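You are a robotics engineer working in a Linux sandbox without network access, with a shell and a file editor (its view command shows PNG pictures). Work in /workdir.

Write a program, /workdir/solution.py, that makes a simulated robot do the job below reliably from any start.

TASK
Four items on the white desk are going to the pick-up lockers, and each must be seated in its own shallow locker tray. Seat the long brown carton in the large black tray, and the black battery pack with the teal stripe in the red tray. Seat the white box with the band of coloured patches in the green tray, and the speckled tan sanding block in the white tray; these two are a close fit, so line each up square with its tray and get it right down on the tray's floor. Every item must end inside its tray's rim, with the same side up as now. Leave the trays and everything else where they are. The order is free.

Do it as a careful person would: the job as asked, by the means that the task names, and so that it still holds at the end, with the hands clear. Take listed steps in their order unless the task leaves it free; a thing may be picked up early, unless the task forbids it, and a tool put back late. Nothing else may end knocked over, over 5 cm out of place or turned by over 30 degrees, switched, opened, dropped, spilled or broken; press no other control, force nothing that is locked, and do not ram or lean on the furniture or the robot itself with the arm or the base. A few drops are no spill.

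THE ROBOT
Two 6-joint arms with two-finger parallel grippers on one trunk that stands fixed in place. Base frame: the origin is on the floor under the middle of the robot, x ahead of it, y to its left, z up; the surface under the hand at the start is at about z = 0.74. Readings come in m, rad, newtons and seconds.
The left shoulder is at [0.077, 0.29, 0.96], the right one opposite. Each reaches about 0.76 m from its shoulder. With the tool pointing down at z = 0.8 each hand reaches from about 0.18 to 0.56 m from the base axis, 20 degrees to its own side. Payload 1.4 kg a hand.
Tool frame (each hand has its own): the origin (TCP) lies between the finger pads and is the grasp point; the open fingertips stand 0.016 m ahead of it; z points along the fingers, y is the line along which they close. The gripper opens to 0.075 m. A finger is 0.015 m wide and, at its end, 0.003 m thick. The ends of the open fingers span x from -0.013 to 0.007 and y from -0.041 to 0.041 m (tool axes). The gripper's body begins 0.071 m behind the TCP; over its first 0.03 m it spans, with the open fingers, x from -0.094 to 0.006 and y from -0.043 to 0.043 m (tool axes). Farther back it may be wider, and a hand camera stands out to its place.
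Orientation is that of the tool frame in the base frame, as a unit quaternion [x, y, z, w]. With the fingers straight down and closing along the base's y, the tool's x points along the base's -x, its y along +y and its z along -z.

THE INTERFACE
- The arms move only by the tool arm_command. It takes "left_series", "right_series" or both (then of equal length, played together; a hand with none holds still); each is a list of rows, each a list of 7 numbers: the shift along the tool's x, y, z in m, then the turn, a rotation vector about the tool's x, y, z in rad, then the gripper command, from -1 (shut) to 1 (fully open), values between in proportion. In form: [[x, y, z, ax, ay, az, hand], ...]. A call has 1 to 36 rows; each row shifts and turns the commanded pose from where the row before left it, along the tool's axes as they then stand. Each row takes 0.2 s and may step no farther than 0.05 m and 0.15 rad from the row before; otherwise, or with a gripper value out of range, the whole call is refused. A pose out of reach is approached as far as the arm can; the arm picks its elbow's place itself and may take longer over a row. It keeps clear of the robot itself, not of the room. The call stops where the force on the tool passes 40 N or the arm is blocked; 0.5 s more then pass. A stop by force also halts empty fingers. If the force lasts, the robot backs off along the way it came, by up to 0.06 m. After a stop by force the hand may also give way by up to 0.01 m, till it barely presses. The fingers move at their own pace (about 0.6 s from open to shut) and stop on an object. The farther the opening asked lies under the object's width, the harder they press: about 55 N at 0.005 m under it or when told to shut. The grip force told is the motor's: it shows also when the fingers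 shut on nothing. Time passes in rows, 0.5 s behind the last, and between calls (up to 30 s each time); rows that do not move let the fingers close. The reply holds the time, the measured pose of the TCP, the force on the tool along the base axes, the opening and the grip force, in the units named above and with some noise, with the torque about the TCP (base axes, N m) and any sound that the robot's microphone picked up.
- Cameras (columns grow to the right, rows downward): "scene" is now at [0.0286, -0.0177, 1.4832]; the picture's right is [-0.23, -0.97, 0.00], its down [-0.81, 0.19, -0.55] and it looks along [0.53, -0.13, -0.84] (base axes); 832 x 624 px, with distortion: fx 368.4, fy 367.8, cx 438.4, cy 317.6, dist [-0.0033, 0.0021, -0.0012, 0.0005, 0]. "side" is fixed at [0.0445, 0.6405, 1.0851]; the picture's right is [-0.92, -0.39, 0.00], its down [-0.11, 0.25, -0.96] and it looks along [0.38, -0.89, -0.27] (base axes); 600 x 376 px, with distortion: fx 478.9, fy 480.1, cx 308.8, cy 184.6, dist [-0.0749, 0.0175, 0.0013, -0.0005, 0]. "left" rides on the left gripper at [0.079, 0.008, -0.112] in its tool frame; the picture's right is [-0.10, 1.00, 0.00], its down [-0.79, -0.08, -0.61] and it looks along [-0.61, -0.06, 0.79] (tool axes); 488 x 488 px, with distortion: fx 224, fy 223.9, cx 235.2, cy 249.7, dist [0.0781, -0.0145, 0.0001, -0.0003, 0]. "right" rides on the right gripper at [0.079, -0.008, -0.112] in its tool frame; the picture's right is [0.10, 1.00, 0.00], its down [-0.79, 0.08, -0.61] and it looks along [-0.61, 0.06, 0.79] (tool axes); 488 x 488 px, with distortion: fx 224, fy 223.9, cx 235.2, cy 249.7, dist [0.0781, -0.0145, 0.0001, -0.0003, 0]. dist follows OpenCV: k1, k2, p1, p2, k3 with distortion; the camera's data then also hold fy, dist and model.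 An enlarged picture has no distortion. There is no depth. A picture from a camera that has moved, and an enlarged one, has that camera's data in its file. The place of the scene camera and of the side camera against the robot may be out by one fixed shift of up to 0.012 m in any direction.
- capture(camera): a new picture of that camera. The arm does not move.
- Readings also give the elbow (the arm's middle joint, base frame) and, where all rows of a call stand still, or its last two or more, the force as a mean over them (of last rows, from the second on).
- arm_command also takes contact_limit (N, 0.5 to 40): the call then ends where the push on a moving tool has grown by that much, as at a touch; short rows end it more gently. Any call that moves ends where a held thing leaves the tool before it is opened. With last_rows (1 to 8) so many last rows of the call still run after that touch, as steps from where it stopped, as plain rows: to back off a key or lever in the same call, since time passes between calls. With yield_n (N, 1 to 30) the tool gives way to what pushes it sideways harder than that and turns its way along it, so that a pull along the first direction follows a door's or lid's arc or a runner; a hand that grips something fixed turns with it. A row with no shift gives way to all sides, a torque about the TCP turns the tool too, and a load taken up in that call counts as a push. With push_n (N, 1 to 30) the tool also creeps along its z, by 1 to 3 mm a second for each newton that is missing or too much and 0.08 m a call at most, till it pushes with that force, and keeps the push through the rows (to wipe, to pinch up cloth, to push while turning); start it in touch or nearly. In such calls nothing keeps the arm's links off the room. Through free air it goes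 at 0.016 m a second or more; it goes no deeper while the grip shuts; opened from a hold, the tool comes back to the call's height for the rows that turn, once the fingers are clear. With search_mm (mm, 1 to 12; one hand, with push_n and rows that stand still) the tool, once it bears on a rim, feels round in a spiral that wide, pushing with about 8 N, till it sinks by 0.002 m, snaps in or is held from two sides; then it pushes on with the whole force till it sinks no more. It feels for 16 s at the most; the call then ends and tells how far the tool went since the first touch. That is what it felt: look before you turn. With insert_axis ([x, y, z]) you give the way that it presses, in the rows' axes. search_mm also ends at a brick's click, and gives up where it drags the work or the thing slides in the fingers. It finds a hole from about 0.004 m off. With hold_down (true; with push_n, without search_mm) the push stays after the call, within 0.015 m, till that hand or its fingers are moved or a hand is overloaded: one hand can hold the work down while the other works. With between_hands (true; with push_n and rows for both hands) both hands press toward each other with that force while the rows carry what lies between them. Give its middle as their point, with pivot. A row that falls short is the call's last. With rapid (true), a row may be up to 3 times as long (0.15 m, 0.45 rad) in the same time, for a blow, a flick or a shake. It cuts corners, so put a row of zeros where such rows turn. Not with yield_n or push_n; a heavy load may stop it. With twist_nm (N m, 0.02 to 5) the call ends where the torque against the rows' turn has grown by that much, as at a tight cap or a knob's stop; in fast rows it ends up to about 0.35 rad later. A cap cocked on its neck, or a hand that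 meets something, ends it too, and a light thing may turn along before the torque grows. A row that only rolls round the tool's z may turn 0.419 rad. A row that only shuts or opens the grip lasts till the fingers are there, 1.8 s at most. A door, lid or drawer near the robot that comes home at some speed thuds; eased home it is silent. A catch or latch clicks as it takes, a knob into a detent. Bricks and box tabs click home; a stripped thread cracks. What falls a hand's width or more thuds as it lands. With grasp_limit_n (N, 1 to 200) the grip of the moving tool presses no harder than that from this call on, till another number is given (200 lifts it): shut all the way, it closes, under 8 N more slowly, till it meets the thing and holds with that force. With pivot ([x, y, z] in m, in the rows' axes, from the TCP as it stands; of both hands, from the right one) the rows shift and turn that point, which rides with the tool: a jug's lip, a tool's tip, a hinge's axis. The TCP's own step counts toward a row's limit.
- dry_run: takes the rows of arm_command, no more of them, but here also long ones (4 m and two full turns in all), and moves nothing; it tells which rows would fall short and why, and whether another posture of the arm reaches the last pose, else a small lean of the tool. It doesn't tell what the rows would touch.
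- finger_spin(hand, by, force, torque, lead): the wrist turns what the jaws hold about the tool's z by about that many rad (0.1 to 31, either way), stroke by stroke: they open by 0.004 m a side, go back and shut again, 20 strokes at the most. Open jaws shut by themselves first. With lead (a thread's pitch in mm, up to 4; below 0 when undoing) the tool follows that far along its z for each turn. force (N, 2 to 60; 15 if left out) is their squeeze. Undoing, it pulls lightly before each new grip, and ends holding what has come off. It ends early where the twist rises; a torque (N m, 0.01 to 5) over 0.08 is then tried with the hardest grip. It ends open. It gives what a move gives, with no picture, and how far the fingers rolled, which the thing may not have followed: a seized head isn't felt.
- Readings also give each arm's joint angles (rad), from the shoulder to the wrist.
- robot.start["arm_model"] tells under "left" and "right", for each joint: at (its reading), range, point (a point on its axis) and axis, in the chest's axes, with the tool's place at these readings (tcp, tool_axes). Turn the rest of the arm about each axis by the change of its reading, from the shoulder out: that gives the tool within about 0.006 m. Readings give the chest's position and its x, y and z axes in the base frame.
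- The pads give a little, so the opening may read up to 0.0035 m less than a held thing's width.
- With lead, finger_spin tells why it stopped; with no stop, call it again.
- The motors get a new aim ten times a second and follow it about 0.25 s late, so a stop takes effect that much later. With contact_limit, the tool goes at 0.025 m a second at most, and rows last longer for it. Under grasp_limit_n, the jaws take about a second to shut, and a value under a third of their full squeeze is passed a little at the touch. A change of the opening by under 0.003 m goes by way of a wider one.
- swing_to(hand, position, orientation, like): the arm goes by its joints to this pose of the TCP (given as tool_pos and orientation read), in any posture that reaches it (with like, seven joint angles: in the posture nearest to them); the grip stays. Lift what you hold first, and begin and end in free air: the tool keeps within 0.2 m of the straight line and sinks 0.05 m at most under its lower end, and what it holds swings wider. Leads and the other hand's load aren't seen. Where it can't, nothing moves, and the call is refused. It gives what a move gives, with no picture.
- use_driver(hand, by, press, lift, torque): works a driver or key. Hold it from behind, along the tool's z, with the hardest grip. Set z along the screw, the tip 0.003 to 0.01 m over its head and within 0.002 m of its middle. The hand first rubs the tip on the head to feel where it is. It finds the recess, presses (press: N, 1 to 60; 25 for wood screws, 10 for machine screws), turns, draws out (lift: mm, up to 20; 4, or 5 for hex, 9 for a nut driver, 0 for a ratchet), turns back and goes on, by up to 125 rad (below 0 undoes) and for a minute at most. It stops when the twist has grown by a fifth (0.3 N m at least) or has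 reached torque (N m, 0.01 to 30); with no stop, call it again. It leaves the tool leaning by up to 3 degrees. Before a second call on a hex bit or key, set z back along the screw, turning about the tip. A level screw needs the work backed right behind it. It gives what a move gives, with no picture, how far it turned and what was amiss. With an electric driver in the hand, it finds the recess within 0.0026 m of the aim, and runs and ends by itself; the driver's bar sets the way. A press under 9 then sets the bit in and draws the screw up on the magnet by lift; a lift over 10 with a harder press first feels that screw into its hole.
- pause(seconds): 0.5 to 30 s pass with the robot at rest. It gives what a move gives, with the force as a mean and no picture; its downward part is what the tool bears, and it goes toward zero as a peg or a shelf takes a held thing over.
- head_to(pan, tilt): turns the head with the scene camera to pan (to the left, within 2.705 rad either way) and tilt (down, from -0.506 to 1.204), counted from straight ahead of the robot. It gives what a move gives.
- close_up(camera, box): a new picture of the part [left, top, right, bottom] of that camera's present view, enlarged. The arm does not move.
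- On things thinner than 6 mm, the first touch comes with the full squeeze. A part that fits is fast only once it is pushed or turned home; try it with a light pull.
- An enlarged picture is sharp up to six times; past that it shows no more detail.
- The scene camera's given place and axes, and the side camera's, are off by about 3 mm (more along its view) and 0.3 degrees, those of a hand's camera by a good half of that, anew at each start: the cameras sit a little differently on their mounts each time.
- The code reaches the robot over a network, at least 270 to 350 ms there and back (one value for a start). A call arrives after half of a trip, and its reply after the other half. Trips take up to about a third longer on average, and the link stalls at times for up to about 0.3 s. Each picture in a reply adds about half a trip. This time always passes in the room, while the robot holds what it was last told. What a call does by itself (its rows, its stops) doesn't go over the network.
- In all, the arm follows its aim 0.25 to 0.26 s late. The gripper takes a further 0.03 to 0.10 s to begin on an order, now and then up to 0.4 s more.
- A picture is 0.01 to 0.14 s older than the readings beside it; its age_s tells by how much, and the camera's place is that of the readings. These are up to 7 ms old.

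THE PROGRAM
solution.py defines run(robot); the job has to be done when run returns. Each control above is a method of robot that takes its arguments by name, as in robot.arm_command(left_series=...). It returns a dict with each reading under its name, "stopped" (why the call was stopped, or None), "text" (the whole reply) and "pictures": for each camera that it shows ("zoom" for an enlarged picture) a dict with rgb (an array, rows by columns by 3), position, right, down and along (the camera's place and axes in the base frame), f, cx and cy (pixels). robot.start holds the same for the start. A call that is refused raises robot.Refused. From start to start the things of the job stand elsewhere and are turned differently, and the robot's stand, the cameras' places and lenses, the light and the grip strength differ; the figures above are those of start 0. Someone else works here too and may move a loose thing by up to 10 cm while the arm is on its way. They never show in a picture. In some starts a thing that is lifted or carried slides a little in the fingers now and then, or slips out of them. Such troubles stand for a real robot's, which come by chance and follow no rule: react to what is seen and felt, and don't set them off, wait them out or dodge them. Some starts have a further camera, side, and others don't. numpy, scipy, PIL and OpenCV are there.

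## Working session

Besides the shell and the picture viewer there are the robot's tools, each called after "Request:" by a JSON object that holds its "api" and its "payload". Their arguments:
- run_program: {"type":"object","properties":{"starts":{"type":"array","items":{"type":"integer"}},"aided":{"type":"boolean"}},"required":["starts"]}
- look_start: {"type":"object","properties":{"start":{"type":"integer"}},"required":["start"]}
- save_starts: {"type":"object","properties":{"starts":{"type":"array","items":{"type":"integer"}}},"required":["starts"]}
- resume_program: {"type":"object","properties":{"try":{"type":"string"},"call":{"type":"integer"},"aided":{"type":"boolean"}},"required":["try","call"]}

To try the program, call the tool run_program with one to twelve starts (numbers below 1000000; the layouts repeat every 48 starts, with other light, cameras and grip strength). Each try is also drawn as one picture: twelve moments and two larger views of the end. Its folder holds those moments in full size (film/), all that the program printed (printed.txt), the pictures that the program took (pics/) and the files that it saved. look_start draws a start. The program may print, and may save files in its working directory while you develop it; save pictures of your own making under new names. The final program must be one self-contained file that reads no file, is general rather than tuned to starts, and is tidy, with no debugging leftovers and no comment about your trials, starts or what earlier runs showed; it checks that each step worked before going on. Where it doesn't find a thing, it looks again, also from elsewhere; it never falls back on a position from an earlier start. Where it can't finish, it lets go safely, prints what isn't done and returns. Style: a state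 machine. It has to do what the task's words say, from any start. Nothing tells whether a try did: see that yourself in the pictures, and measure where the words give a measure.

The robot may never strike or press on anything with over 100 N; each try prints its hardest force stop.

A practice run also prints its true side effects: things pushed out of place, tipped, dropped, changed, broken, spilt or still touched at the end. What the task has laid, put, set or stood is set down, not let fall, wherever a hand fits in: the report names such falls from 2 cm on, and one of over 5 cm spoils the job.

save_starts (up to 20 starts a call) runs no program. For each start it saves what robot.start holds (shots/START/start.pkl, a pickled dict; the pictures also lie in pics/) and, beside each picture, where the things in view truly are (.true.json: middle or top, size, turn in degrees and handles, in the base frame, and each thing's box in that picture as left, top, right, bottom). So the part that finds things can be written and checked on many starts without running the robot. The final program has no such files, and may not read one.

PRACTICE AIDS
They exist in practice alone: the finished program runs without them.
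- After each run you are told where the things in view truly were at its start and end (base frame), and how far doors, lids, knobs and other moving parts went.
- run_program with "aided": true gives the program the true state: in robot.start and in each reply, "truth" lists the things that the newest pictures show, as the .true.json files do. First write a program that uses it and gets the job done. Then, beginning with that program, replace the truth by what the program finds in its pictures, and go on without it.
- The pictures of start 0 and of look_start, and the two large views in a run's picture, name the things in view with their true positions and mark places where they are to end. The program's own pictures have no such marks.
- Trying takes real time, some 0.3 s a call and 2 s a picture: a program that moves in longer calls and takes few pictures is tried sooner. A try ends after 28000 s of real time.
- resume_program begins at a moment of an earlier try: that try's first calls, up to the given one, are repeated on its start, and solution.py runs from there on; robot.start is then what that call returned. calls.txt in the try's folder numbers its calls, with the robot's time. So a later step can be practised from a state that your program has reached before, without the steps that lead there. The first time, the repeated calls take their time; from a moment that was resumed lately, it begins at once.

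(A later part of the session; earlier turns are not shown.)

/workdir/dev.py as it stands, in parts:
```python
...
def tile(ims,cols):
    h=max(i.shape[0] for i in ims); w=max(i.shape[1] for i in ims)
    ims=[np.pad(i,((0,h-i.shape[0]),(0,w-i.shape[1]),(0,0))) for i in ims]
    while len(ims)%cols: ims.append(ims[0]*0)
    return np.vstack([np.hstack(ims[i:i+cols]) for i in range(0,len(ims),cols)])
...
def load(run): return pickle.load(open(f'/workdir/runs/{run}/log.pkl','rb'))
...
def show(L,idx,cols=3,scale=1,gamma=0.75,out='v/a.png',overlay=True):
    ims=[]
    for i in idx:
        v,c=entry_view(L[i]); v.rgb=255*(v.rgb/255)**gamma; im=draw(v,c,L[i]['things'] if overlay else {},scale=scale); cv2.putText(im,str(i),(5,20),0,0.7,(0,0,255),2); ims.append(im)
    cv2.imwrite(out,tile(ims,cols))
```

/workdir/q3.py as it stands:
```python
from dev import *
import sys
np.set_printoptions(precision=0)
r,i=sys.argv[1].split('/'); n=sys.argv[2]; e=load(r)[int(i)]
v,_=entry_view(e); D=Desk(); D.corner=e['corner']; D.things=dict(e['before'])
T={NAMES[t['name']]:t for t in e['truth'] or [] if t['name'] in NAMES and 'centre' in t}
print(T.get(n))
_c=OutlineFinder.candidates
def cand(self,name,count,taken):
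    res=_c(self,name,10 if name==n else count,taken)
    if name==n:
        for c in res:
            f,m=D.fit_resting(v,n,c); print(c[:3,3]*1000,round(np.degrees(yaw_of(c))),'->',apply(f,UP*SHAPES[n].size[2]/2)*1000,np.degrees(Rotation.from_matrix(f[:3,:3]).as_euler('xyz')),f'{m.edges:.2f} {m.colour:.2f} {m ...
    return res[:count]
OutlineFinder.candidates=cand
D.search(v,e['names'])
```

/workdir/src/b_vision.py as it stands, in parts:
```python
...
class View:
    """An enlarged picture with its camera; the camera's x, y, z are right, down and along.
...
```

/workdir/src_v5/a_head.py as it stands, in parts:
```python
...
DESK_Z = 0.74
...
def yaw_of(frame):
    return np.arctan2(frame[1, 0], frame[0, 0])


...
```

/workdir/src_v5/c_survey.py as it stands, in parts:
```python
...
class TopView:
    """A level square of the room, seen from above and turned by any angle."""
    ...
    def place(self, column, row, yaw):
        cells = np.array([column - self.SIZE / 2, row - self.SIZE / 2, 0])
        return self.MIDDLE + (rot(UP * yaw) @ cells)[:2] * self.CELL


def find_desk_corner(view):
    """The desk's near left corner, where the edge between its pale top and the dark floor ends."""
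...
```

Request:
{"api": "run_program", "payload": {"starts": [20,21,22,23,24,25], "aided": true}}

```text
start 20: the program ran to its end; ended at 854 s after 530 calls; force stops 0; side effects: none; picture: runs/016_start20/film.png
truly, at the start (base frame, m): small carton middle [0.425, -0.133, 0.766], turned -12.0 degrees; scrap tray top [0.445, -0.287, 0.744], turned -172.0 degrees; box of colour swatches middle [0.508, 0.007, 0.762], turned -23.0 degrees; pass tray top [0.37, -0.005, 0.744], turned 0.0 degrees; sanding block middle [0.52, 0.1, 0.755], turned 0.0 degrees; bearing tray top [0.356, 0.107, 0.744], turned -20.0 degrees; battery pack middle [0.644, -0.003, 0.765], turned 0.0 degrees; reject tray top [0.639, -0.163, 0.744], turned 81.0 degrees; bearing tray middle [0.356, 0.107, 0.748], turned -20.0 degrees; pass tray middle [0.37, -0.005, 0.748], turned 0.0 degrees; scrap tray middle [0.445, -0.287, 0.75], turned -172.0 degrees; printed feather ornament middle [0.467, 0.277, 0.804], turned -30.0 degrees; computer mouse middle [0.515, 0.35, 0.763], turned -65.0 degrees
truly, at the end (base frame, m): small carton middle [0.44, -0.283, 0.77], turned 8.0 degrees; scrap tray top [0.445, -0.287, 0.744], turned -172.0 degrees; box of colour swatches middle [0.371, -0.004, 0.766], turned 0.0 degrees; pass tray top [0.37, -0.005, 0.744], turned 0.0 degrees; sanding block middle [0.365, 0.104, 0.759], turned -18.0 degrees; bearing tray top [0.364, 0.103, 0.744], turned -18.0 degrees; battery pack middle [0.639, -0.156, 0.769], turned -13.0 degrees; reject tray top [0.639, -0.163, 0.744], turned 81.0 degrees; hair spray can cap middle [0.485, 0.45, 0.963], turned -82.0 degrees; left tent flap middle [0.361, -0.627, 1.138], turned to 0.0 degrees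 (shut 0.0, open 88.0); printed feather ornament middle [0.467, 0.277, 0.804], turned -30.0 degrees; hair spray can middle [0.485, 0.45, 0.855], turned -82.0 degrees; scrap tray middle [0.445, -0.287, 0.75], turned -172.0 degrees; bearing tray middle [0.364, 0.103, 0.748], turned -18.0 degrees; computer mouse middle [0.515, 0.35, 0.763], turned -65.0 degrees
truly, parts that move: left tent flap turns from 0 (shut) to 88 (open) degrees: 0 at the start, 0 to 0 on the way, 0 at the end; table lamp switch turns from -19 (shut) to 19 (open) degrees: 19 at the start, 19 to 19 on the way, 19 at the end; left tent hem turns from 0 (shut) to 88 (open) degrees: 0 at the start, 0 to 0 on the way, 0 at the end
All four items are seated.

start 21: the program ran to its end; ended at 532 s after 357 calls; force stops 0; side effects: none; picture: runs/016_start21/film.png
truly, at the start (base frame, m): small carton middle [0.381, -0.04, 0.766], turned -164.0 degrees; scrap tray top [0.517, -0.172, 0.744], turned 173.0 degrees; box of colour swatches middle [0.502, 0.183, 0.762], turned 89.0 degrees; pass tray top [0.37, 0.095, 0.744], turned 0.0 degrees; sanding block middle [0.622, 0.188, 0.755], turned -7.0 degrees; bearing tray top [0.37, 0.195, 0.744], turned 0.0 degrees; battery pack middle [0.64, 0.11, 0.765], turned -90.0 degrees; reject tray top [0.632, -0.004, 0.744], turned 39.0 degrees; bearing tray middle [0.37, 0.195, 0.748], turned 0.0 degrees; printed feather ornament middle [0.467, 0.377, 0.804], turned -30.0 degrees; pass tray middle [0.37, 0.095, 0.748], turned 0.0 degrees; scrap tray middle [0.517, -0.172, 0.75], turned 173.0 degrees; computer mouse middle [0.515, 0.45, 0.763], turned -65.0 degrees; hair spray can middle [0.485, 0.55, 0.855], turned -82.0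 degrees; reject tray middle [0.632, -0.004, 0.748], turned 39.0 degrees; table lamp middle [0.695, 0.506, 0.981], turned -76.0 degrees
truly, at the end (base frame, m): small carton middle [0.519, -0.17, 0.77], turned 173.0 degrees; scrap tray top [0.517, -0.172, 0.744], turned 173.0 degrees; box of colour swatches middle [0.371, 0.095, 0.766], turned 0.0 degrees; pass tray top [0.37, 0.095, 0.744], turned 0.0 degrees; sanding block middle [0.375, 0.196, 0.759], turned 1.0 degrees; bearing tray top [0.377, 0.195, 0.744], turned 0.0 degrees; battery pack middle [0.629, 0.0, 0.769], turned -55.0 degrees; reject tray top [0.632, -0.004, 0.744], turned 39.0 degrees; left tent flap middle [0.361, -0.527, 1.138], turned to 0.0 degrees (shut 0.0, open 88.0); left tent hem middle [0.361, -0.528, 0.78], turned to 0.0 degrees (shut 0.0, open 88.0); hair spray can cap middle [0.485, 0.55, 0.963], turned -82.0 degrees; printed feather ornament middle [0.467, 0.377, 0.804], turned -30.0 degrees; bearing tray middle [0.377, 0.195, 0.748], turned 0.0 degrees; pass tray middle [0.37, 0.095, 0.748], turned 0.0 degrees; hair spray can middle [0.485, 0.55, 0.855], turned -82.0 degrees; scrap tray middle [0.517, -0.172, 0.75], turned 173.0 degrees
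truly, parts that move: left tent flap turns from 0 (shut) to 88 (open) degrees: 0 at the start, 0 to 0 on the way, 0 at the end; left tent hem turns from 0 (shut) to 88 (open) degrees: 0 at the start, 0 to 0 on the way, 0 at the end; table lamp switch turns from -19 (shut) to 19 (open) degrees: 19 at the start, 19 to 19 on the way, 19 at the end
All four items are seated.

start 22: the program ran to its end; ended at 522 s after 362 calls; force stops 0; side effects: none; picture: runs/016_start22/film.png
truly, at the start (base frame, m): small carton middle [0.443, -0.066, 0.766], turned -22.0 degrees; scrap tray top [0.419, -0.237, 0.744], turned 10.0 degrees; box of colour swatches middle [0.51, 0.045, 0.762], turned 0.0 degrees; pass tray top [0.37, 0.045, 0.744], turned 0.0 degrees; sanding block middle [0.52, 0.15, 0.755], turned 0.0 degrees; bearing tray top [0.381, 0.163, 0.744], turned 173.0 degrees; battery pack middle [0.662, 0.075, 0.765], turned 42.0 degrees; reject tray top [0.649, -0.092, 0.744], turned 40.0 degrees; left tent hem middle [0.361, -0.578, 0.78], turned to 0.0 degrees (shut 0.0, open 88.0); left tent flap middle [0.361, -0.577, 1.138], turned to 0.0 degrees (shut 0.0, open 88.0); pass tray middle [0.37, 0.045, 0.748], turned 0.0 degrees; bearing tray middle [0.381, 0.163, 0.748], turned 173.0 degrees; printed feather ornament middle [0.467, 0.327, 0.804], turned -30.0 degrees; scrap tray middle [0.419, -0.237, 0.75], turned 10.0 degrees
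truly, at the end (base frame, m): small carton middle [0.423, -0.235, 0.77], turned 9.0 degrees; scrap tray top [0.419, -0.237, 0.744], turned 10.0 degrees; box of colour swatches middle [0.369, 0.044, 0.766], turned 0.0 degrees; pass tray top [0.37, 0.045, 0.744], turned 0.0 degrees; sanding block middle [0.382, 0.164, 0.759], turned -7.0 degrees; bearing tray top [0.383, 0.164, 0.744], turned 173.0 degrees; battery pack middle [0.651, -0.093, 0.769], turned 131.0 degrees; reject tray top [0.649, -0.092, 0.744], turned 40.0 degrees; left tent flap middle [0.361, -0.577, 1.138], turned to 0.0 degrees (shut 0.0, open 88.0); hair spray can cap middle [0.485, 0.5, 0.963], turned -82.0 degrees; printed feather ornament middle [0.467, 0.327, 0.804], turned -30.0 degrees; bearing tray middle [0.383, 0.164, 0.748], turned 173.0 degrees; scrap tray middle [0.419, -0.237, 0.75], turned 10.0 degrees; hair spray can middle [0.485, 0.5, 0.855], turned -82.0 degrees; left tent hem middle [0.361, -0.578, 0.78], turned to 0.0 degrees (shut 0.0, open 88.0); pass tray middle [0.37, 0.045, 0.748], turned 0.0 degrees
truly, parts that move: left tent hem turns from 0 (shut) to 88 (open) degrees: 0 at the start, 0 to 0 on the way, 0 at the end; left tent flap turns from 0 (shut) to 88 (open) degrees: 0 at the start, 0 to 0 on the way, 0 at the end; table lamp switch turns from -19 (shut) to 19 (open) degrees: 19 at the start, 19 to 19 on the way, 19 at the end; computer tower power button slides from 0 (shut) to 3 (open) mm: -0 at the start, -0 to -0 on the way, -0 at the end
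All four items are seated.

start 23: the program ran to its end; ended at 428 s after 276 calls; force stops 0; side effects: none; picture: runs/016_start23/film.png
truly, at the start (base frame, m): small carton middle [0.419, -0.107, 0.766], turned 173.0 degrees; scrap tray top [0.412, -0.245, 0.744], turned 6.0 degrees; box of colour swatches middle [0.499, 0.062, 0.762], turned -15.0 degrees; pass tray top [0.349, 0.044, 0.744], turned 174.0 degrees; sanding block middle [0.52, 0.15, 0.755], turned 0.0 degrees; bearing tray top [0.37, 0.145, 0.744], turned 0.0 degrees; battery pack middle [0.659, 0.035, 0.765], turned 99.0 degrees; reject tray top [0.626, -0.099, 0.744], turned 32.0 degrees; bearing tray middle [0.37, 0.145, 0.748], turned 0.0 degrees; pass tray middle [0.349, 0.044, 0.748], turned 174.0 degrees; printed feather ornament middle [0.467, 0.327, 0.804], turned -30.0 degrees; scrap tray middle [0.412, -0.245, 0.75], turned 6.0 degrees; computer mouse middle [0.515, 0.4, 0.763], turned -65.0 degrees; hair spray can middle [0.485, 0.5, 0.855], turned -82.0 degrees; reject tray middle [0.626, -0.099, 0.748], turned 32.0 degrees; table lamp middle [0.695, 0.456, 0.981], turned -76.0 degrees
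truly, at the end (base frame, m): small carton middle [0.41, -0.242, 0.77], turned -175.0 degrees; box of colour swatches middle [0.348, 0.042, 0.766], turned -6.0 degrees; pass tray top [0.349, 0.044, 0.744], turned 174.0 degrees; sanding block middle [0.371, 0.145, 0.759], turned 1.0 degrees; bearing tray top [0.371, 0.145, 0.744], turned 0.0 degrees; battery pack middle [0.627, -0.1, 0.769], turned 118.0 degrees; reject tray top [0.626, -0.099, 0.744], turned 32.0 degrees; left tent flap middle [0.361, -0.577, 1.138], turned to 0.0 degrees (shut 0.0, open 88.0); hair spray can cap middle [0.485, 0.5, 0.963], turned -82.0 degrees; printed feather ornament middle [0.467, 0.327, 0.804], turned -30.0 degrees; scrap tray middle [0.412, -0.245, 0.75], turned 6.0 degrees; bearing tray middle [0.371, 0.145, 0.748], turned 0.0 degrees; hair spray can middle [0.485, 0.5, 0.855], turned -82.0 degrees; left tent hem middle [0.361, -0.578, 0.78], turned to 0.0 degrees (shut 0.0, open 88.0); pass tray middle [0.349, 0.044, 0.748], turned 174.0 degrees; computer mouse middle [0.515, 0.4, 0.763], turned -65.0 degrees
truly, parts that move: left tent flap turns from 0 (shut) to 88 (open) degrees: 0 at the start, 0 to 0 on the way, 0 at the end; left tent left zip slides from 0 (shut) to 637 (open) mm: 0 at the start, 0 to 0 on the way, 0 at the end; left tent hem turns from 0 (shut) to 88 (open) degrees: 0 at the start, 0 to 0 on the way, 0 at the end; table lamp switch turns from -19 (shut) to 19 (open) degrees: 19 at the start, 19 to 19 on the way, 19 at the end; computer tower power button slides from 0 (shut) to 3 (open) mm: -0 at the start, -0 to -0 on the way, -0 at the end
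All four items are seated.

start 24: the program ran to its end; ended at 420 s after 276 calls; force stops 0; side effects: none; picture: runs/016_start24/film.png
truly, at the start (base frame, m): small carton middle [0.383, -0.155, 0.766], turned 179.0 degrees; scrap tray top [0.446, -0.284, 0.744], turned -180.0 degrees; box of colour swatches middle [0.513, -0.008, 0.762], turned -3.0 degrees; pass tray top [0.37, -0.005, 0.744], turned 0.0 degrees; sanding block middle [0.534, 0.096, 0.755], turned 14.0 degrees; bearing tray top [0.37, 0.095, 0.744], turned 0.0 degrees; battery pack middle [0.671, -0.04, 0.765], turned -122.0 degrees; reject tray top [0.631, -0.177, 0.744], turned -170.0 degrees; bearing tray middle [0.37, 0.095, 0.748], turned 0.0 degrees; scrap tray middle [0.446, -0.284, 0.75], turned -180.0 degrees; pass tray middle [0.37, -0.005, 0.748], turned 0.0 degrees; printed feather ornament middle [0.467, 0.277, 0.804], turned -30.0 degrees; reject tray middle [0.631, -0.177, 0.748], turned -170.0 degrees; computer mouse middle [0.515, 0.35, 0.763], turned -65.0 degrees; hair spray can cap middle [0.485, 0.45, 0.963], turned -82.0 degrees; left tent hem middle [0.361, -0.628, 0.78], turned to 0.0 degrees (shut 0.0, open 88.0)
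truly, at the end (base frame, m): small carton middle [0.446, -0.279, 0.77], turned -180.0 degrees; scrap tray top [0.446, -0.284, 0.744], turned -180.0 degrees; box of colour swatches middle [0.369, -0.003, 0.766], turned 0.0 degrees; pass tray top [0.37, -0.005, 0.744], turned 0.0 degrees; sanding block middle [0.373, 0.094, 0.759], turned 1.0 degrees; bearing tray top [0.374, 0.095, 0.744], turned 1.0 degrees; battery pack middle [0.63, -0.178, 0.769], turned -84.0 degrees; reject tray top [0.63, -0.177, 0.744], turned -170.0 degrees; hair spray can cap middle [0.485, 0.45, 0.963], turned -82.0 degrees; left tent flap middle [0.361, -0.627, 1.138], turned to 0.0 degrees (shut 0.0, open 88.0); printed feather ornament middle [0.467, 0.277, 0.804], turned -30.0 degrees; hair spray can middle [0.485, 0.45, 0.855], turned -82.0 degrees; scrap tray middle [0.446, -0.284, 0.75], turned -180.0 degrees; bearing tray middle [0.374, 0.095, 0.748], turned 1.0 degrees; computer mouse middle [0.515, 0.35, 0.763], turned -65.0 degrees
truly, parts that move: left tent hem turns from 0 (shut) to 88 (open) degrees: 0 at the start, 0 to 0 on the way, 0 at the end; left tent flap turns from 0 (shut) to 88 (open) degrees: 0 at the start, 0 to 0 on the way, 0 at the end; table lamp switch turns from -19 (shut) to 19 (open) degrees: 19 at the start, 19 to 19 on the way, 19 at the end
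All four items are seated.

start 25: the program ran to its end; ended at 449 s after 307 calls; force stops 0; side effects: none; picture: runs/016_start25/film.png
truly, at the start (base frame, m): small carton middle [0.402, -0.044, 0.766], turned 1.0 degrees; scrap tray top [0.501, -0.216, 0.744], turned -171.0 degrees; box of colour swatches middle [0.51, 0.045, 0.762], turned 0.0 degrees; pass tray top [0.347, 0.039, 0.744], turned -180.0 degrees; sanding block middle [0.549, 0.157, 0.755], turned -148.0 degrees; bearing tray top [0.37, 0.145, 0.744], turned 0.0 degrees; battery pack middle [0.68, 0.114, 0.765], turned -154.0 degrees; reject tray top [0.643, -0.061, 0.744], turned 153.0 degrees; bearing tray middle [0.37, 0.145, 0.748], turned 0.0 degrees; left tent flap middle [0.361, -0.577, 1.138], turned to 0.0 degrees (shut 0.0, open 88.0); printed feather ornament middle [0.467, 0.327, 0.804], turned -30.0 degrees; pass tray middle [0.347, 0.039, 0.748], turned -180.0 degrees; left tent hem middle [0.361, -0.578, 0.78], turned to 0.0 degrees (shut 0.0, open 88.0); computer mouse middle [0.515, 0.4, 0.763], turned -65.0 degrees; hair spray can cap middle [0.485, 0.5, 0.963], turned -82.0 degrees; hair spray can middle [0.485, 0.5, 0.855], turned -82.0 degrees
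truly, at the end (base frame, m): small carton middle [0.503, -0.217, 0.77], turned 9.0 degrees; scrap tray top [0.501, -0.216, 0.744], turned -171.0 degrees; box of colour swatches middle [0.346, 0.04, 0.766], turned 0.0 degrees; pass tray top [0.347, 0.039, 0.744], turned -180.0 degrees; sanding block middle [0.375, 0.142, 0.759], turned -178.0 degrees; bearing tray top [0.373, 0.144, 0.744], turned 1.0 degrees; battery pack middle [0.641, -0.062, 0.769], turned -118.0 degrees; reject tray top [0.643, -0.061, 0.744], turned 153.0 degrees; left tent flap middle [0.361, -0.577, 1.138], turned to 0.0 degrees (shut 0.0, open 88.0); hair spray can cap middle [0.485, 0.5, 0.963], turned -82.0 degrees; printed feather ornament middle [0.467, 0.327, 0.804], turned -30.0 degrees; bearing tray middle [0.373, 0.144, 0.748], turned 1.0 degrees; hair spray can middle [0.485, 0.5, 0.855], turned -82.0 degrees; left tent hem middle [0.361, -0.578, 0.78], turned to 0.0 degrees (shut 0.0, open 88.0); pass tray middle [0.347, 0.039, 0.748], turned -180.0 degrees; computer mouse middle [0.515, 0.4, 0.763], turned -65.0 degrees
truly, parts that move: left tent flap turns from 0 (shut) to 88 (open) degrees: 0 at the start, 0 to 0 on the way, 0 at the end; left tent hem turns from 0 (shut) to 88 (open) degrees: 0 at the start, 0 to 0 on the way, 0 at the end; table lamp switch turns from -19 (shut) to 19 (open) degrees: 19 at the start, 19 to 19 on the way, 19 at the end; computer tower power button slides from 0 (shut) to 3 (open) mm: -0 at the start, -0 to -0 on the way, -0 at the end
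All four items are seated.
```

```bash
cd /workdir; python st.py 016
```

```text
016_start20 SEARCH_BY_HAND@15 box:l30/s0/r70/c3 look#8 {'white box'} WITHDRAW@39 whox:0.70(MOVED 69) SEARCH_BY_HAND@56 box:r20/s0/r42/c4 look#23 {'battery'} arton:r20/s0/r169/c4 look#42 {'white tray'} WITHDRAW@199 ttery:r55/s16/r8/c24 look#45 {'battery'} WITHDRAW@222 ttery:r55/s16/r7/c24 look#51 {'red tray'} look#52 {'red tray'} look#62 {'white tray'} WITHDRAW@326 block:l55/s0/r217/c12 sack:0.73(MOVED 12) whay:0.59(MOVED 370) block:l55/s7/r17/c10 END calls 530 t 853.7 cpu 62.9 qmin 0.00
016_start21 box:l5/s0/r78/c3 block:l30/s0/r62/c6 arton:r45/s0/r272/c4 ttery:r55/s16/r13/c18 !STOPPED 263 stopped in row 3 (right hand): the force on the  RECOVER@263 WITHDRAW@264 ttery:l55/s0/r103/c16 END calls 357 t 531.1 cpu 38.4 qmin 0.37
016_start22 box:l20/s0/r65/c3 block:l15/s0/r83/c2 arton:r5/s0/r66/c6 ttery:l45/s0/r32/c16> ttery:r40/s0/r103/c4 END calls 362 t 521.2 cpu 31.3 qmin 0.36
016_start23 box:l20/s0/r81/c3 block:l15/s0/r76/c2 arton:r25/s0/r210/c15 ttery:r50/s0/r13/c10 END calls 276 t 427.4 cpu 29.9 qmin 0.32
016_start24 box:r30/s0/r58/c3 block:l25/s0/r59/c3 arton:r10/s0/r173/c4 ttery:r55/s10/r12/c13 END calls 276 t 419.8 cpu 25.8 qmin 0.38
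016_start25 box:l20/s0/r59/c5 look#8 {'carton'} block:l20/s0/r58/c3 arton:r20/s0/r122/c7 ttery:l55/s7/r38/c8 END calls 307 t 448.4 cpu 26.6 qmin 0.43
```

View /workdir/runs/016_start20/film.png

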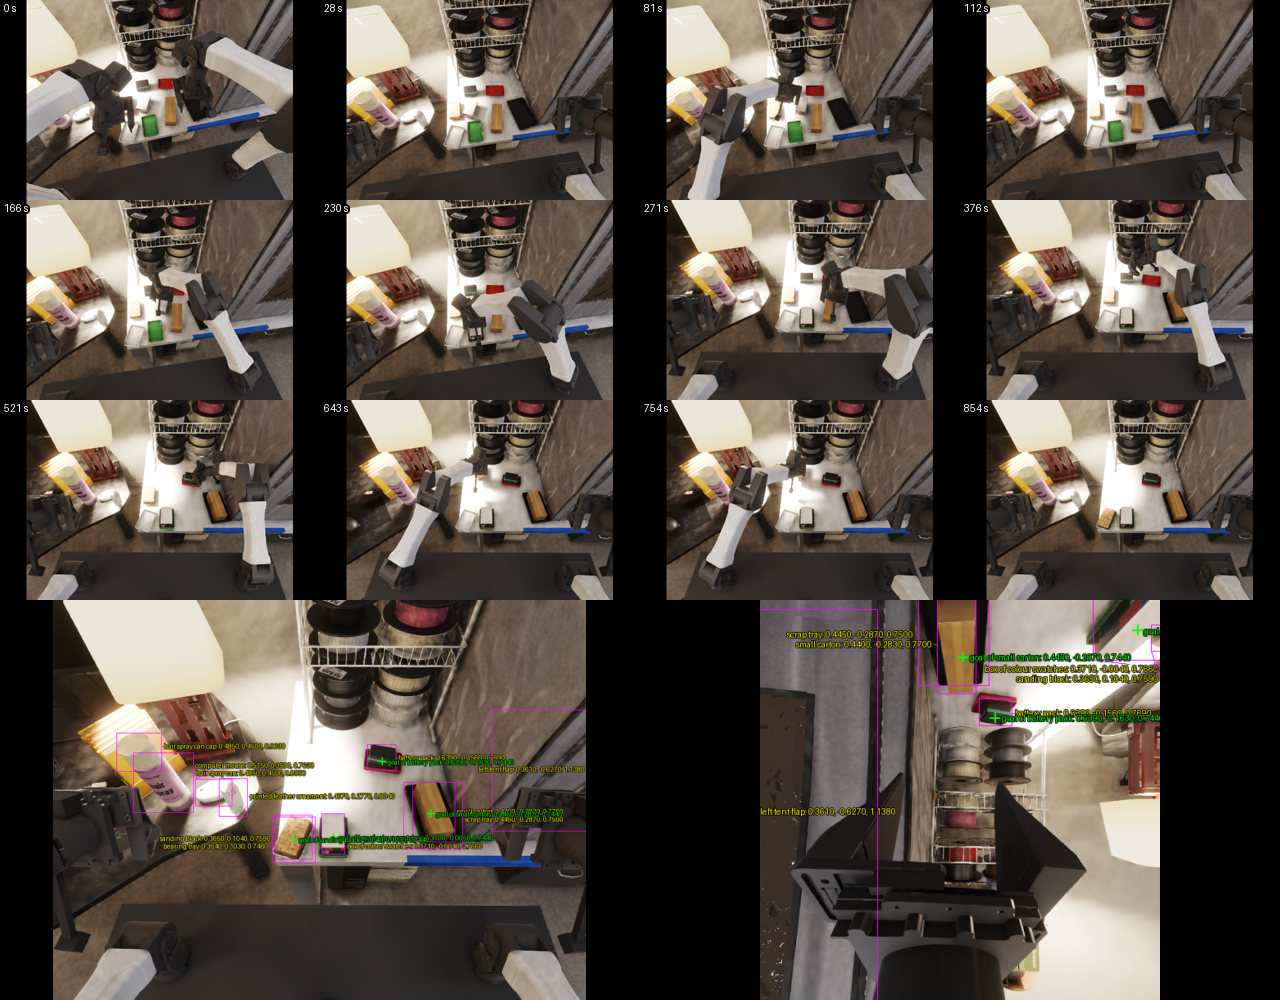

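```bash
cd /workdir && export OMP_NUM_THREADS=1 OPENBLAS_NUM_THREADS=1; grep -E "search#|seated|search_by|MISSING" runs/016_start20/out.txt | cut -c1-220 | head -60; python - <<'E'
from dev import *
L=load('016_start20'); idx=[i for i,e in enumerate(L) if e['kind']=='search']; print(idx)
show(L,[0,4,6,idx[-1]],2,gamma=1)
E
```

```text
   search#0 gray:0.63 reay:0.67 blay:0.50 caon:0.75 bary:0.75 sack:0.63 whox:0.68
   search#1 gray:0.58 reay:0.62 blay:0.48 caon:0.68 bary:0.68 sack:0.60 whox:0.65
   search#2 gray:0.62 reay:0.66 blay:0.52 caon:0.70 bary:0.72 sack:0.59 whox:0.67
   seated [] unseen ['white tray'] hard set()
[15 t=27] search_by_hand 
   search#4 gray:0.00 reay:0.72 blay:0.00 caon:0.73 bary:0.68 sack:0.63 whox:0.54
   search#6 gray:0.00 reay:0.67 blay:0.47 caon:0.77 bary:0.73 sack:0.00 whox:0.69
   look#8 q=0.46 err [ 2.4 -0.3  2.2]mm [ 0.6 -4.2 -1.1]d gray:0.84/16 reay:0.48/48 caon:0.53/26 bary:0.67/35 sack:0.62/17 whox:0.06/59 MISSING {'white box'}
   search#9 caon:0.74 bary:0.76 sack:0.64 whox:0.70(MOVED 69) gray:0.61 reay:0.67 blay:0.49
   search#10 caon:0.69 bary:0.69 sack:0.60 whox:0.68 gray:0.61 reay:0.63 blay:0.47
   search#11 caon:0.71 bary:0.73 sack:0.58 whox:0.69 gray:0.61 reay:0.67 blay:0.51
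   seated [] unseen ['white tray'] hard set()
[56 t=112] search_by_hand white box
   search#13 caon:0.61 bary:0.67 sack:0.64 whox:0.67 gray:0.79 reay:0.72 blay:0.00
   search#15 caon:0.67 bary:0.72 sack:0.00 whox:0.70 gray:0.00 reay:0.67 blay:0.49 whay:0.44
   look#23 q=0.63 err [-1.8 10.9  1. ]mm [ 2.7 -1.2 -2.2]d caon:0.69/56 bary:0.25/31 sack:0.75/22 gray:0.59/57 blay:0.59/8 MISSING {'battery'}
   search#28 caon:0.73 bary:0.75 sack:0.63 whox:0.81 gray:0.58 reay:0.67 blay:0.50 whay:0.15
   seated ['white box'] unseen [] hard set()
   search#41 caon:0.73 bary:0.75 sack:0.61 whox:0.81 gray:0.60 reay:0.67 blay:0.49 whay:0.15
   seated ['carton', 'white box'] unseen [] hard set()
   look#42 q=0.49 err [-5.8  2.1  2.7]mm [ 1.6  1.2 -0.7]d bary:0.40/58 sack:0.66/59 whay:0.24/78 MISSING {'white tray'}
   search#43 caon:0.73 bary:0.77 sack:0.61 whox:0.81 gray:0.60 reay:0.68 blay:0.50 whay:0.19
   seated ['carton', 'white box'] unseen [] hard {'white tray'}
   look#45 q=0.51 err [-5.1 -0.3  3.6]mm [ 1.6  0.7 -0.8]d bary:0.27/69 sack:0.73/53 whay:0.29/82 MISSING {'battery'}
   search#46 caon:0.73 bary:0.76 sack:0.62 whox:0.81 gray:0.59 reay:0.68 blay:0.49 whay:0.23
   seated ['carton', 'white box'] unseen [] hard {'battery', 'white tray'}
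   look#51 q=0.42 err [-11.2  -8.9  -6.6]mm [ 4.4  0.7 -1.8]d sack:0.61/55 reay:0.07/38 whay:0.48/72 MISSING {'red tray'}
   look#52 q=0.40 err [-12.1 -12.4  -5.5]mm [ 3.8  0.6 -2. ]d sack:0.62/48 reay:0.13/52 whay:0.49/55 MISSING {'red tray'}
   search#61 caon:0.73 bary:0.70 sack:0.61 whox:0.81 gray:0.59 reay:0.65 blay:0.49 whay:0.21
   seated ['battery', 'carton', 'white box'] unseen [] hard set()
   look#62 q=0.51 err [-1.7  0.6 11. ]mm [ 1.3 -3.7 -0.4]d bary:0.71/37 sack:0.59/55 reay:0.78/42 whay:0.21/65 MISSING {'white tray'}
   search#63 caon:0.73 bary:0.70 sack:0.62 whox:0.81 gray:0.59 reay:0.65 blay:0.49 whay:0.22
   seated ['battery', 'carton', 'white box'] unseen [] hard {'white tray'}
   search#81 caon:0.73 bary:0.70 sack:0.73(MOVED 12) whox:0.81 gray:0.58 reay:0.65 blay:0.49 whay:0.59(MOVED 370)
   seated ['battery', 'carton', 'white box'] unseen [] hard set()
   search#103 caon:0.71 bary:0.68 sack:0.63 whox:0.77 gray:0.58 reay:0.65 blay:0.49 whay:0.74
   seated ['battery', 'carton', 'sanding block', 'white box'] unseen [] hard set()
[0, 1, 2, 4, 6, 9, 10, 11, 13, 15, 28, 41, 43, 46, 61, 63, 81, 103]
```

View /workdir/v/a.png

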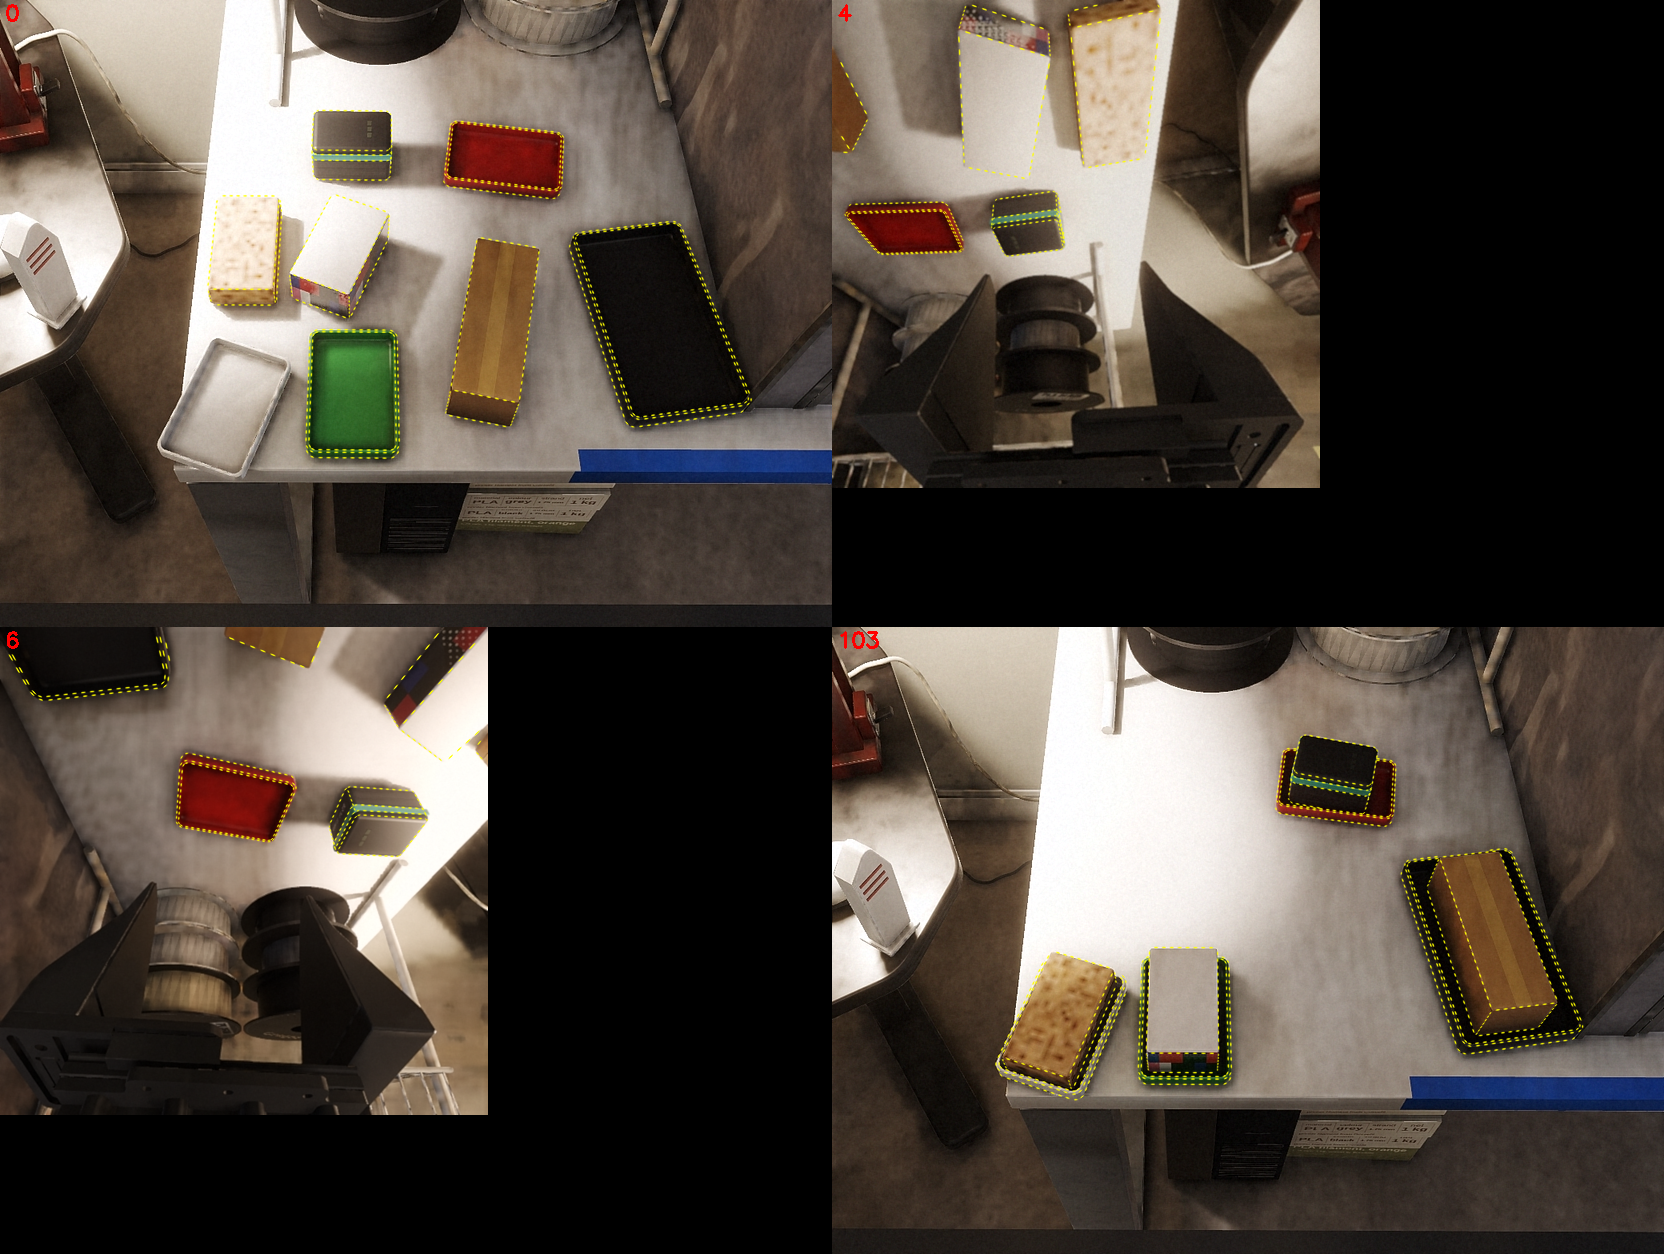

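```bash
cd /workdir && export OMP_NUM_THREADS=1 OPENBLAS_NUM_THREADS=1; python q3.py 016_start20/0 'white tray'; python q3.py 016_start20/1 'white tray'; python - <<'E'
from dev import *
L=load('016_start20'); print(L[0]['corner'], L[103]['things']['white tray'][:3,3], np.degrees(yaw_of(L[103]['things']['white tray'])))
E
```

```text
{'name': 'bearing tray', 'centre': [0.356, 0.107, 0.748], 'size': [0.12, 0.08, 0.016], 'yaw': -20.0, 'tilt': 0, 'foot_top_z': [0.74, 0.756]}
[542.  23. 740.] -18 -> [538.  18. 748.] [ -0.  -0. -22.] 0.39 1.00 132
[706.   2. 740.] -2 -> [715.  -1. 748.] [ 0. -0. -8.] 0.26 1.00 59
[524.  28. 740.] -22 -> [526.  23. 748.] [ -0.   0. -23.] 0.37 0.84 125
[541.  12. 740.] -6 -> [541.  11. 748.] [ -0.  -0. -10.] 0.33 0.95 133
[402.  98. 740.] -90 -> [403.  94. 748.] [  0.  -0. -91.] 0.28 1.00 119
[442.  96. 740.] 82 -> [451.  94. 748.] [-0. -0. 87.] 0.30 0.86 109
[538.  21. 740.] -30 -> [537.  18. 748.] [ -0.  -0. -23.] 0.39 0.99 132
[542.  30. 740.] -6 -> [543.  37. 748.] [ 0. -0. -5.] 0.21 0.84 91
[674.   3. 740.] -2 -> [669.   3. 748.] [ 0.  0. -2.] 0.25 1.00 70
[460.  55. 740.] -26 -> [458.  54. 748.] [ -0.   0. -25.] 0.28 0.83 116
{'name': 'bearing tray', 'centre': [0.356, 0.107, 0.748], 'size': [0.12, 0.08, 0.016], 'yaw': -20.0, 'tilt': 0, 'foot_top_z': [0.74, 0.756]}
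[539.  19. 740.] -14 -> [544.  30. 748.] [  0.   0. -15.] 0.33 1.00 53
[706.   2. 740.] -2 -> [713.   0. 748.] [ 0. -0. -7.] 0.27 1.00 61
[522.  25. 740.] -22 -> [521.  30. 748.] [ -0.  -0. -26.] 0.32 0.62 52
[539.  10. 740.] -10 -> [542.  19. 748.] [  0.   0. -13.] 0.27 1.00 62
[540.  23. 740.] -26 -> [541.  30. 748.] [ -0.   0. -26.] 0.26 1.00 48
[403.  96. 740.] 82 -> [403.  95. 748.] [ 0.  0. 89.] 0.32 1.00 120
[434.  92. 740.] 86 -> [442.  94. 748.] [-0.  0. 89.] 0.30 0.95 93
[542.  30. 740.] -6 -> [542.  37. 748.] [ 0.  0. -0.] 0.26 0.70 38
[660.   1. 740.] 2 -> [666.   3. 748.] [0. 0. 1.] 0.28 1.00 68
[497.  31. 740.] -2 -> [499.  36. 748.] [-0. -0.  0.] 0.31 0.80 58
[0.37  0.158] [0.3662 0.1097 0.74  ] -18.390934685386416
```

```bash
cd /workdir && export OMP_NUM_THREADS=1 OPENBLAS_NUM_THREADS=1; cat > cn.py <<'E'
from dev import *
import re
def cases():
    if os.path.exists('corner_cases.pkl'): C=pickle.load(open('corner_cases.pkl','rb'))
    else: C={}
    for d in sorted(glob.glob('runs/0*_start*/log.pkl')):
        r=d.split('/')[1]
        if r<'009' or any(k[0]==r for k in C): continue
        L=load(r); sh=None
        for e in L:
            for t in e.get('truth') or []:
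                if t['name']=='printed feather ornament': sh=np.array(t['centre'][:2])-(0.417,0.277)
                if t['name']=='left tent flap' and 'centre' in t and sh is None: sh=np.array(t['centre'][:2])-(0.311,-0.627)
        if sh is None: continue
        for i,e in enumerate(L[:3]):
            if e['kind']=='search' and np.allclose(e['mount'],np.eye(4)): C[r,i]=(e['pic'],sh)
    pickle.dump(C,open('corner_cases.pkl','wb')); return C
if __name__=='__main__':
    C=cases(); E=[]
    for k,(pic,sh) in C.items():
        c=find_desk_corner(View(pic)); e=(c-sh-(0.242,0.151))*1000 if c is not None else np.array([999,999]); E.append(e)
        if np.abs(e).max()>16: print(k,e.round())
    E=np.array(E); print(len(E),np.median(E,0),np.percentile(E,[5,95],axis=0))
E
python cn.py; python - <<'E'
from cn import *
C=cases(); ims=[]
for k in [('016_start20',0),('016_start21',0),('015_start96',0),('015_start99',0),('016_start24',0),('015_start101',1),('013_start19',0),('012_start13',0)]:
    t=TopView(View(C[k][0]),DESK_Z); im=t.rgb[:,:,::-1].astype('uint8').copy(); c=((C[k][1]+(0.242,0.151)-t.MIDDLE)/t.CELL+200).astype(int); cv2.circle(im,tuple(c.tolist()),5,(0,0,255),1); ims.append(im[::-1])
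cv2.imwrite('v/a.png',tile(ims,4))
E
```

```text
('011_start7', 0) [16.  3.]
('013_start7', 0) [16.  3.]
('016_start20', 0) [78.  7.]
('016_start20', 1) [78.  7.]
('016_start20', 2) [78.  7.]
67 [0. 1.] [[-9.4 -5. ]
 [16.   9. ]]
```

View /workdir/v/a.png

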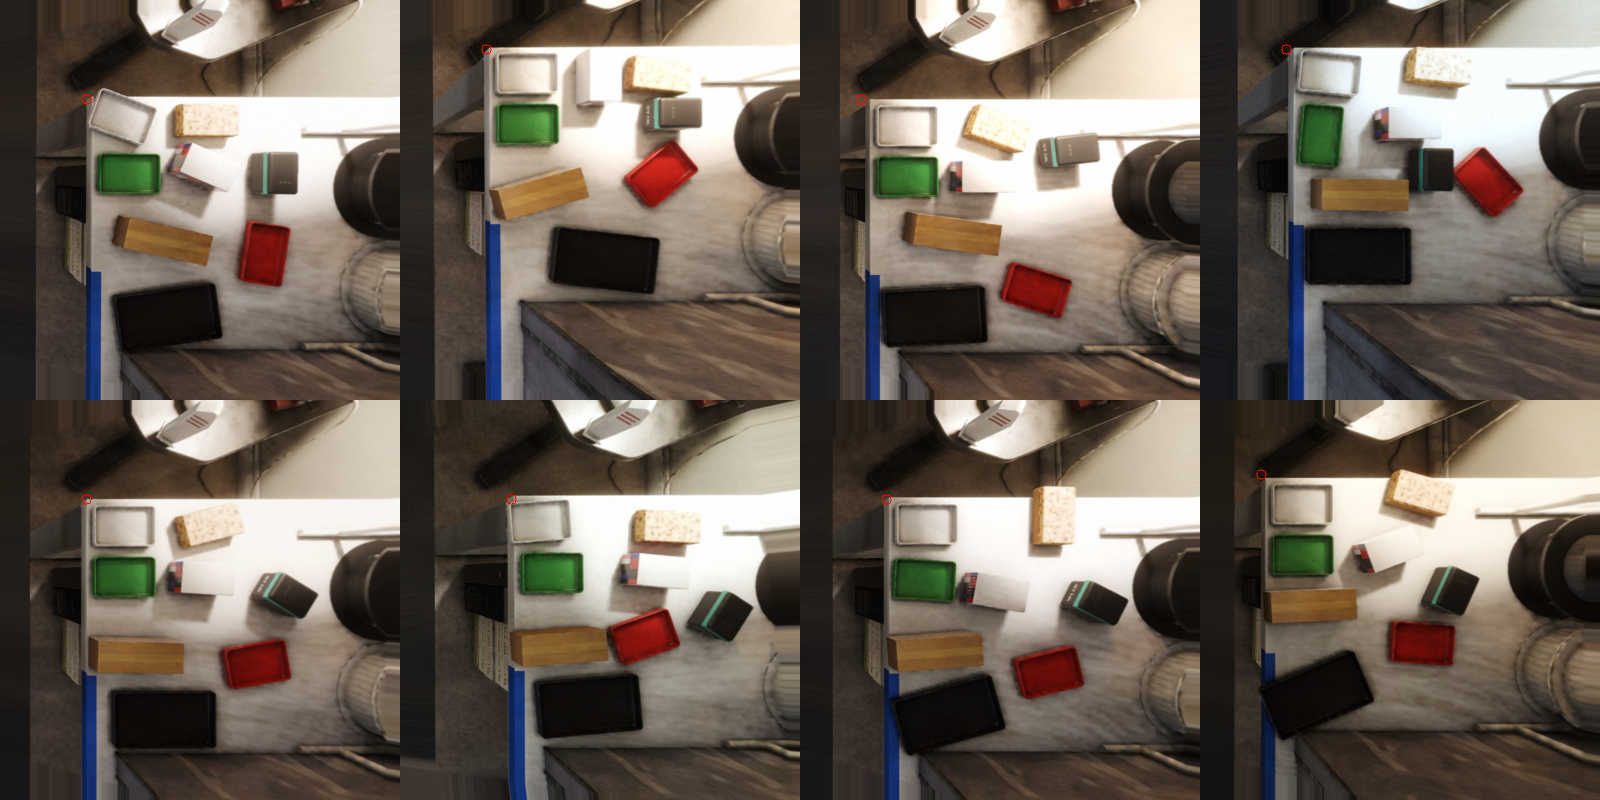

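```bash
cd /workdir && export OMP_NUM_THREADS=1 OPENBLAS_NUM_THREADS=1; cat > cn2.py <<'E'
from cn import *
C=cases(); tops={k:TopView(View(p),DESK_Z) for k,(p,s) in C.items()}
def variant(top,v):
    light = cv2.blur(top.rgb.min(axis=2), (3, 3)); light = light / (light + 80)
    step = np.array([[-1, 0, 0, 0, 0, 0, 1]], np.float32)
    if v==0:
        front = cv2.blur(cv2.filter2D(light, -1, step), (1, 200), anchor=(0, 199))
        edge = np.maximum(cv2.filter2D(light, -1, -step.T), 0)
        left = cv2.blur(edge, (120, 1), anchor=(0, 0))
        ends = cv2.blur(edge, (25, 1), anchor=(0, 0)) - cv2.blur(edge, (25, 1), anchor=(24, 0))
        paler = cv2.blur(light, (150, 100), anchor=(0, 99)) - cv2.blur(light, (110, 15), anchor=(0, 0))
        return left * np.maximum(ends, 0) * np.maximum(paler, 0) * np.sqrt(np.maximum(front, 0))
    front = cv2.blur(cv2.filter2D(light, -1, step), (1, 165), anchor=(0, 164))
    left = cv2.blur(cv2.filter2D(light, -1, -step.T), (150, 1), anchor=(0, 0))
    inside = cv2.blur(light, (150, 120), anchor=(0, 119))
    beside = cv2.blur(light, (110, 15), anchor=(0, 0)); before=cv2.blur(light, (20, 120), anchor=(19, 119))
    if v==1: terms=[front,left,inside-beside]
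    if v==2: terms=[front,left,inside-beside,inside-before]
    if v==3: terms=[front,left,inside-np.maximum(beside,before)]
    return np.prod(np.maximum(terms,0),axis=0)
for v in range(4):
    E=[];M=[];B=[]
    for k,t in tops.items():
        s=cv2.GaussianBlur(variant(t,v)*(t.points[...,1]>-0.1),(0,0),2); _,b,_,(c,r)=cv2.minMaxLoc(s)
        e=(t.place(c,r,0.)-C[k][1]-(0.242,0.151))*1000; cv2.circle(s,(c,r),13,0,-1); E.append(e); M.append(s.max()/b); B.append(b)
    E=np.array(E); print(v,'err',E.min(0),E.max(0),np.median(E,0),'second',np.percentile(M,[50,90,100]).round(2),'best',np.percentile(B,[0,50,100]))
E
python cn2.py
```

```text
0 err [-10. -11.] [78. 11.] [0. 1.] second [0.17 0.53 0.99] best [0.0014 0.0064 0.0169]
1 err [-12. -11.] [12. 13.] [0. 3.] second [0.24 0.35 0.75] best [0.0089 0.015  0.0236]
2 err [-12. -11.] [12. 13.] [0. 3.] second [0.12 0.17 0.35] best [0.0032 0.0053 0.0075]
3 err [-12. -11.] [12. 13.] [0. 3.] second [0.18 0.23 0.39] best [0.0089 0.015  0.0228]
```

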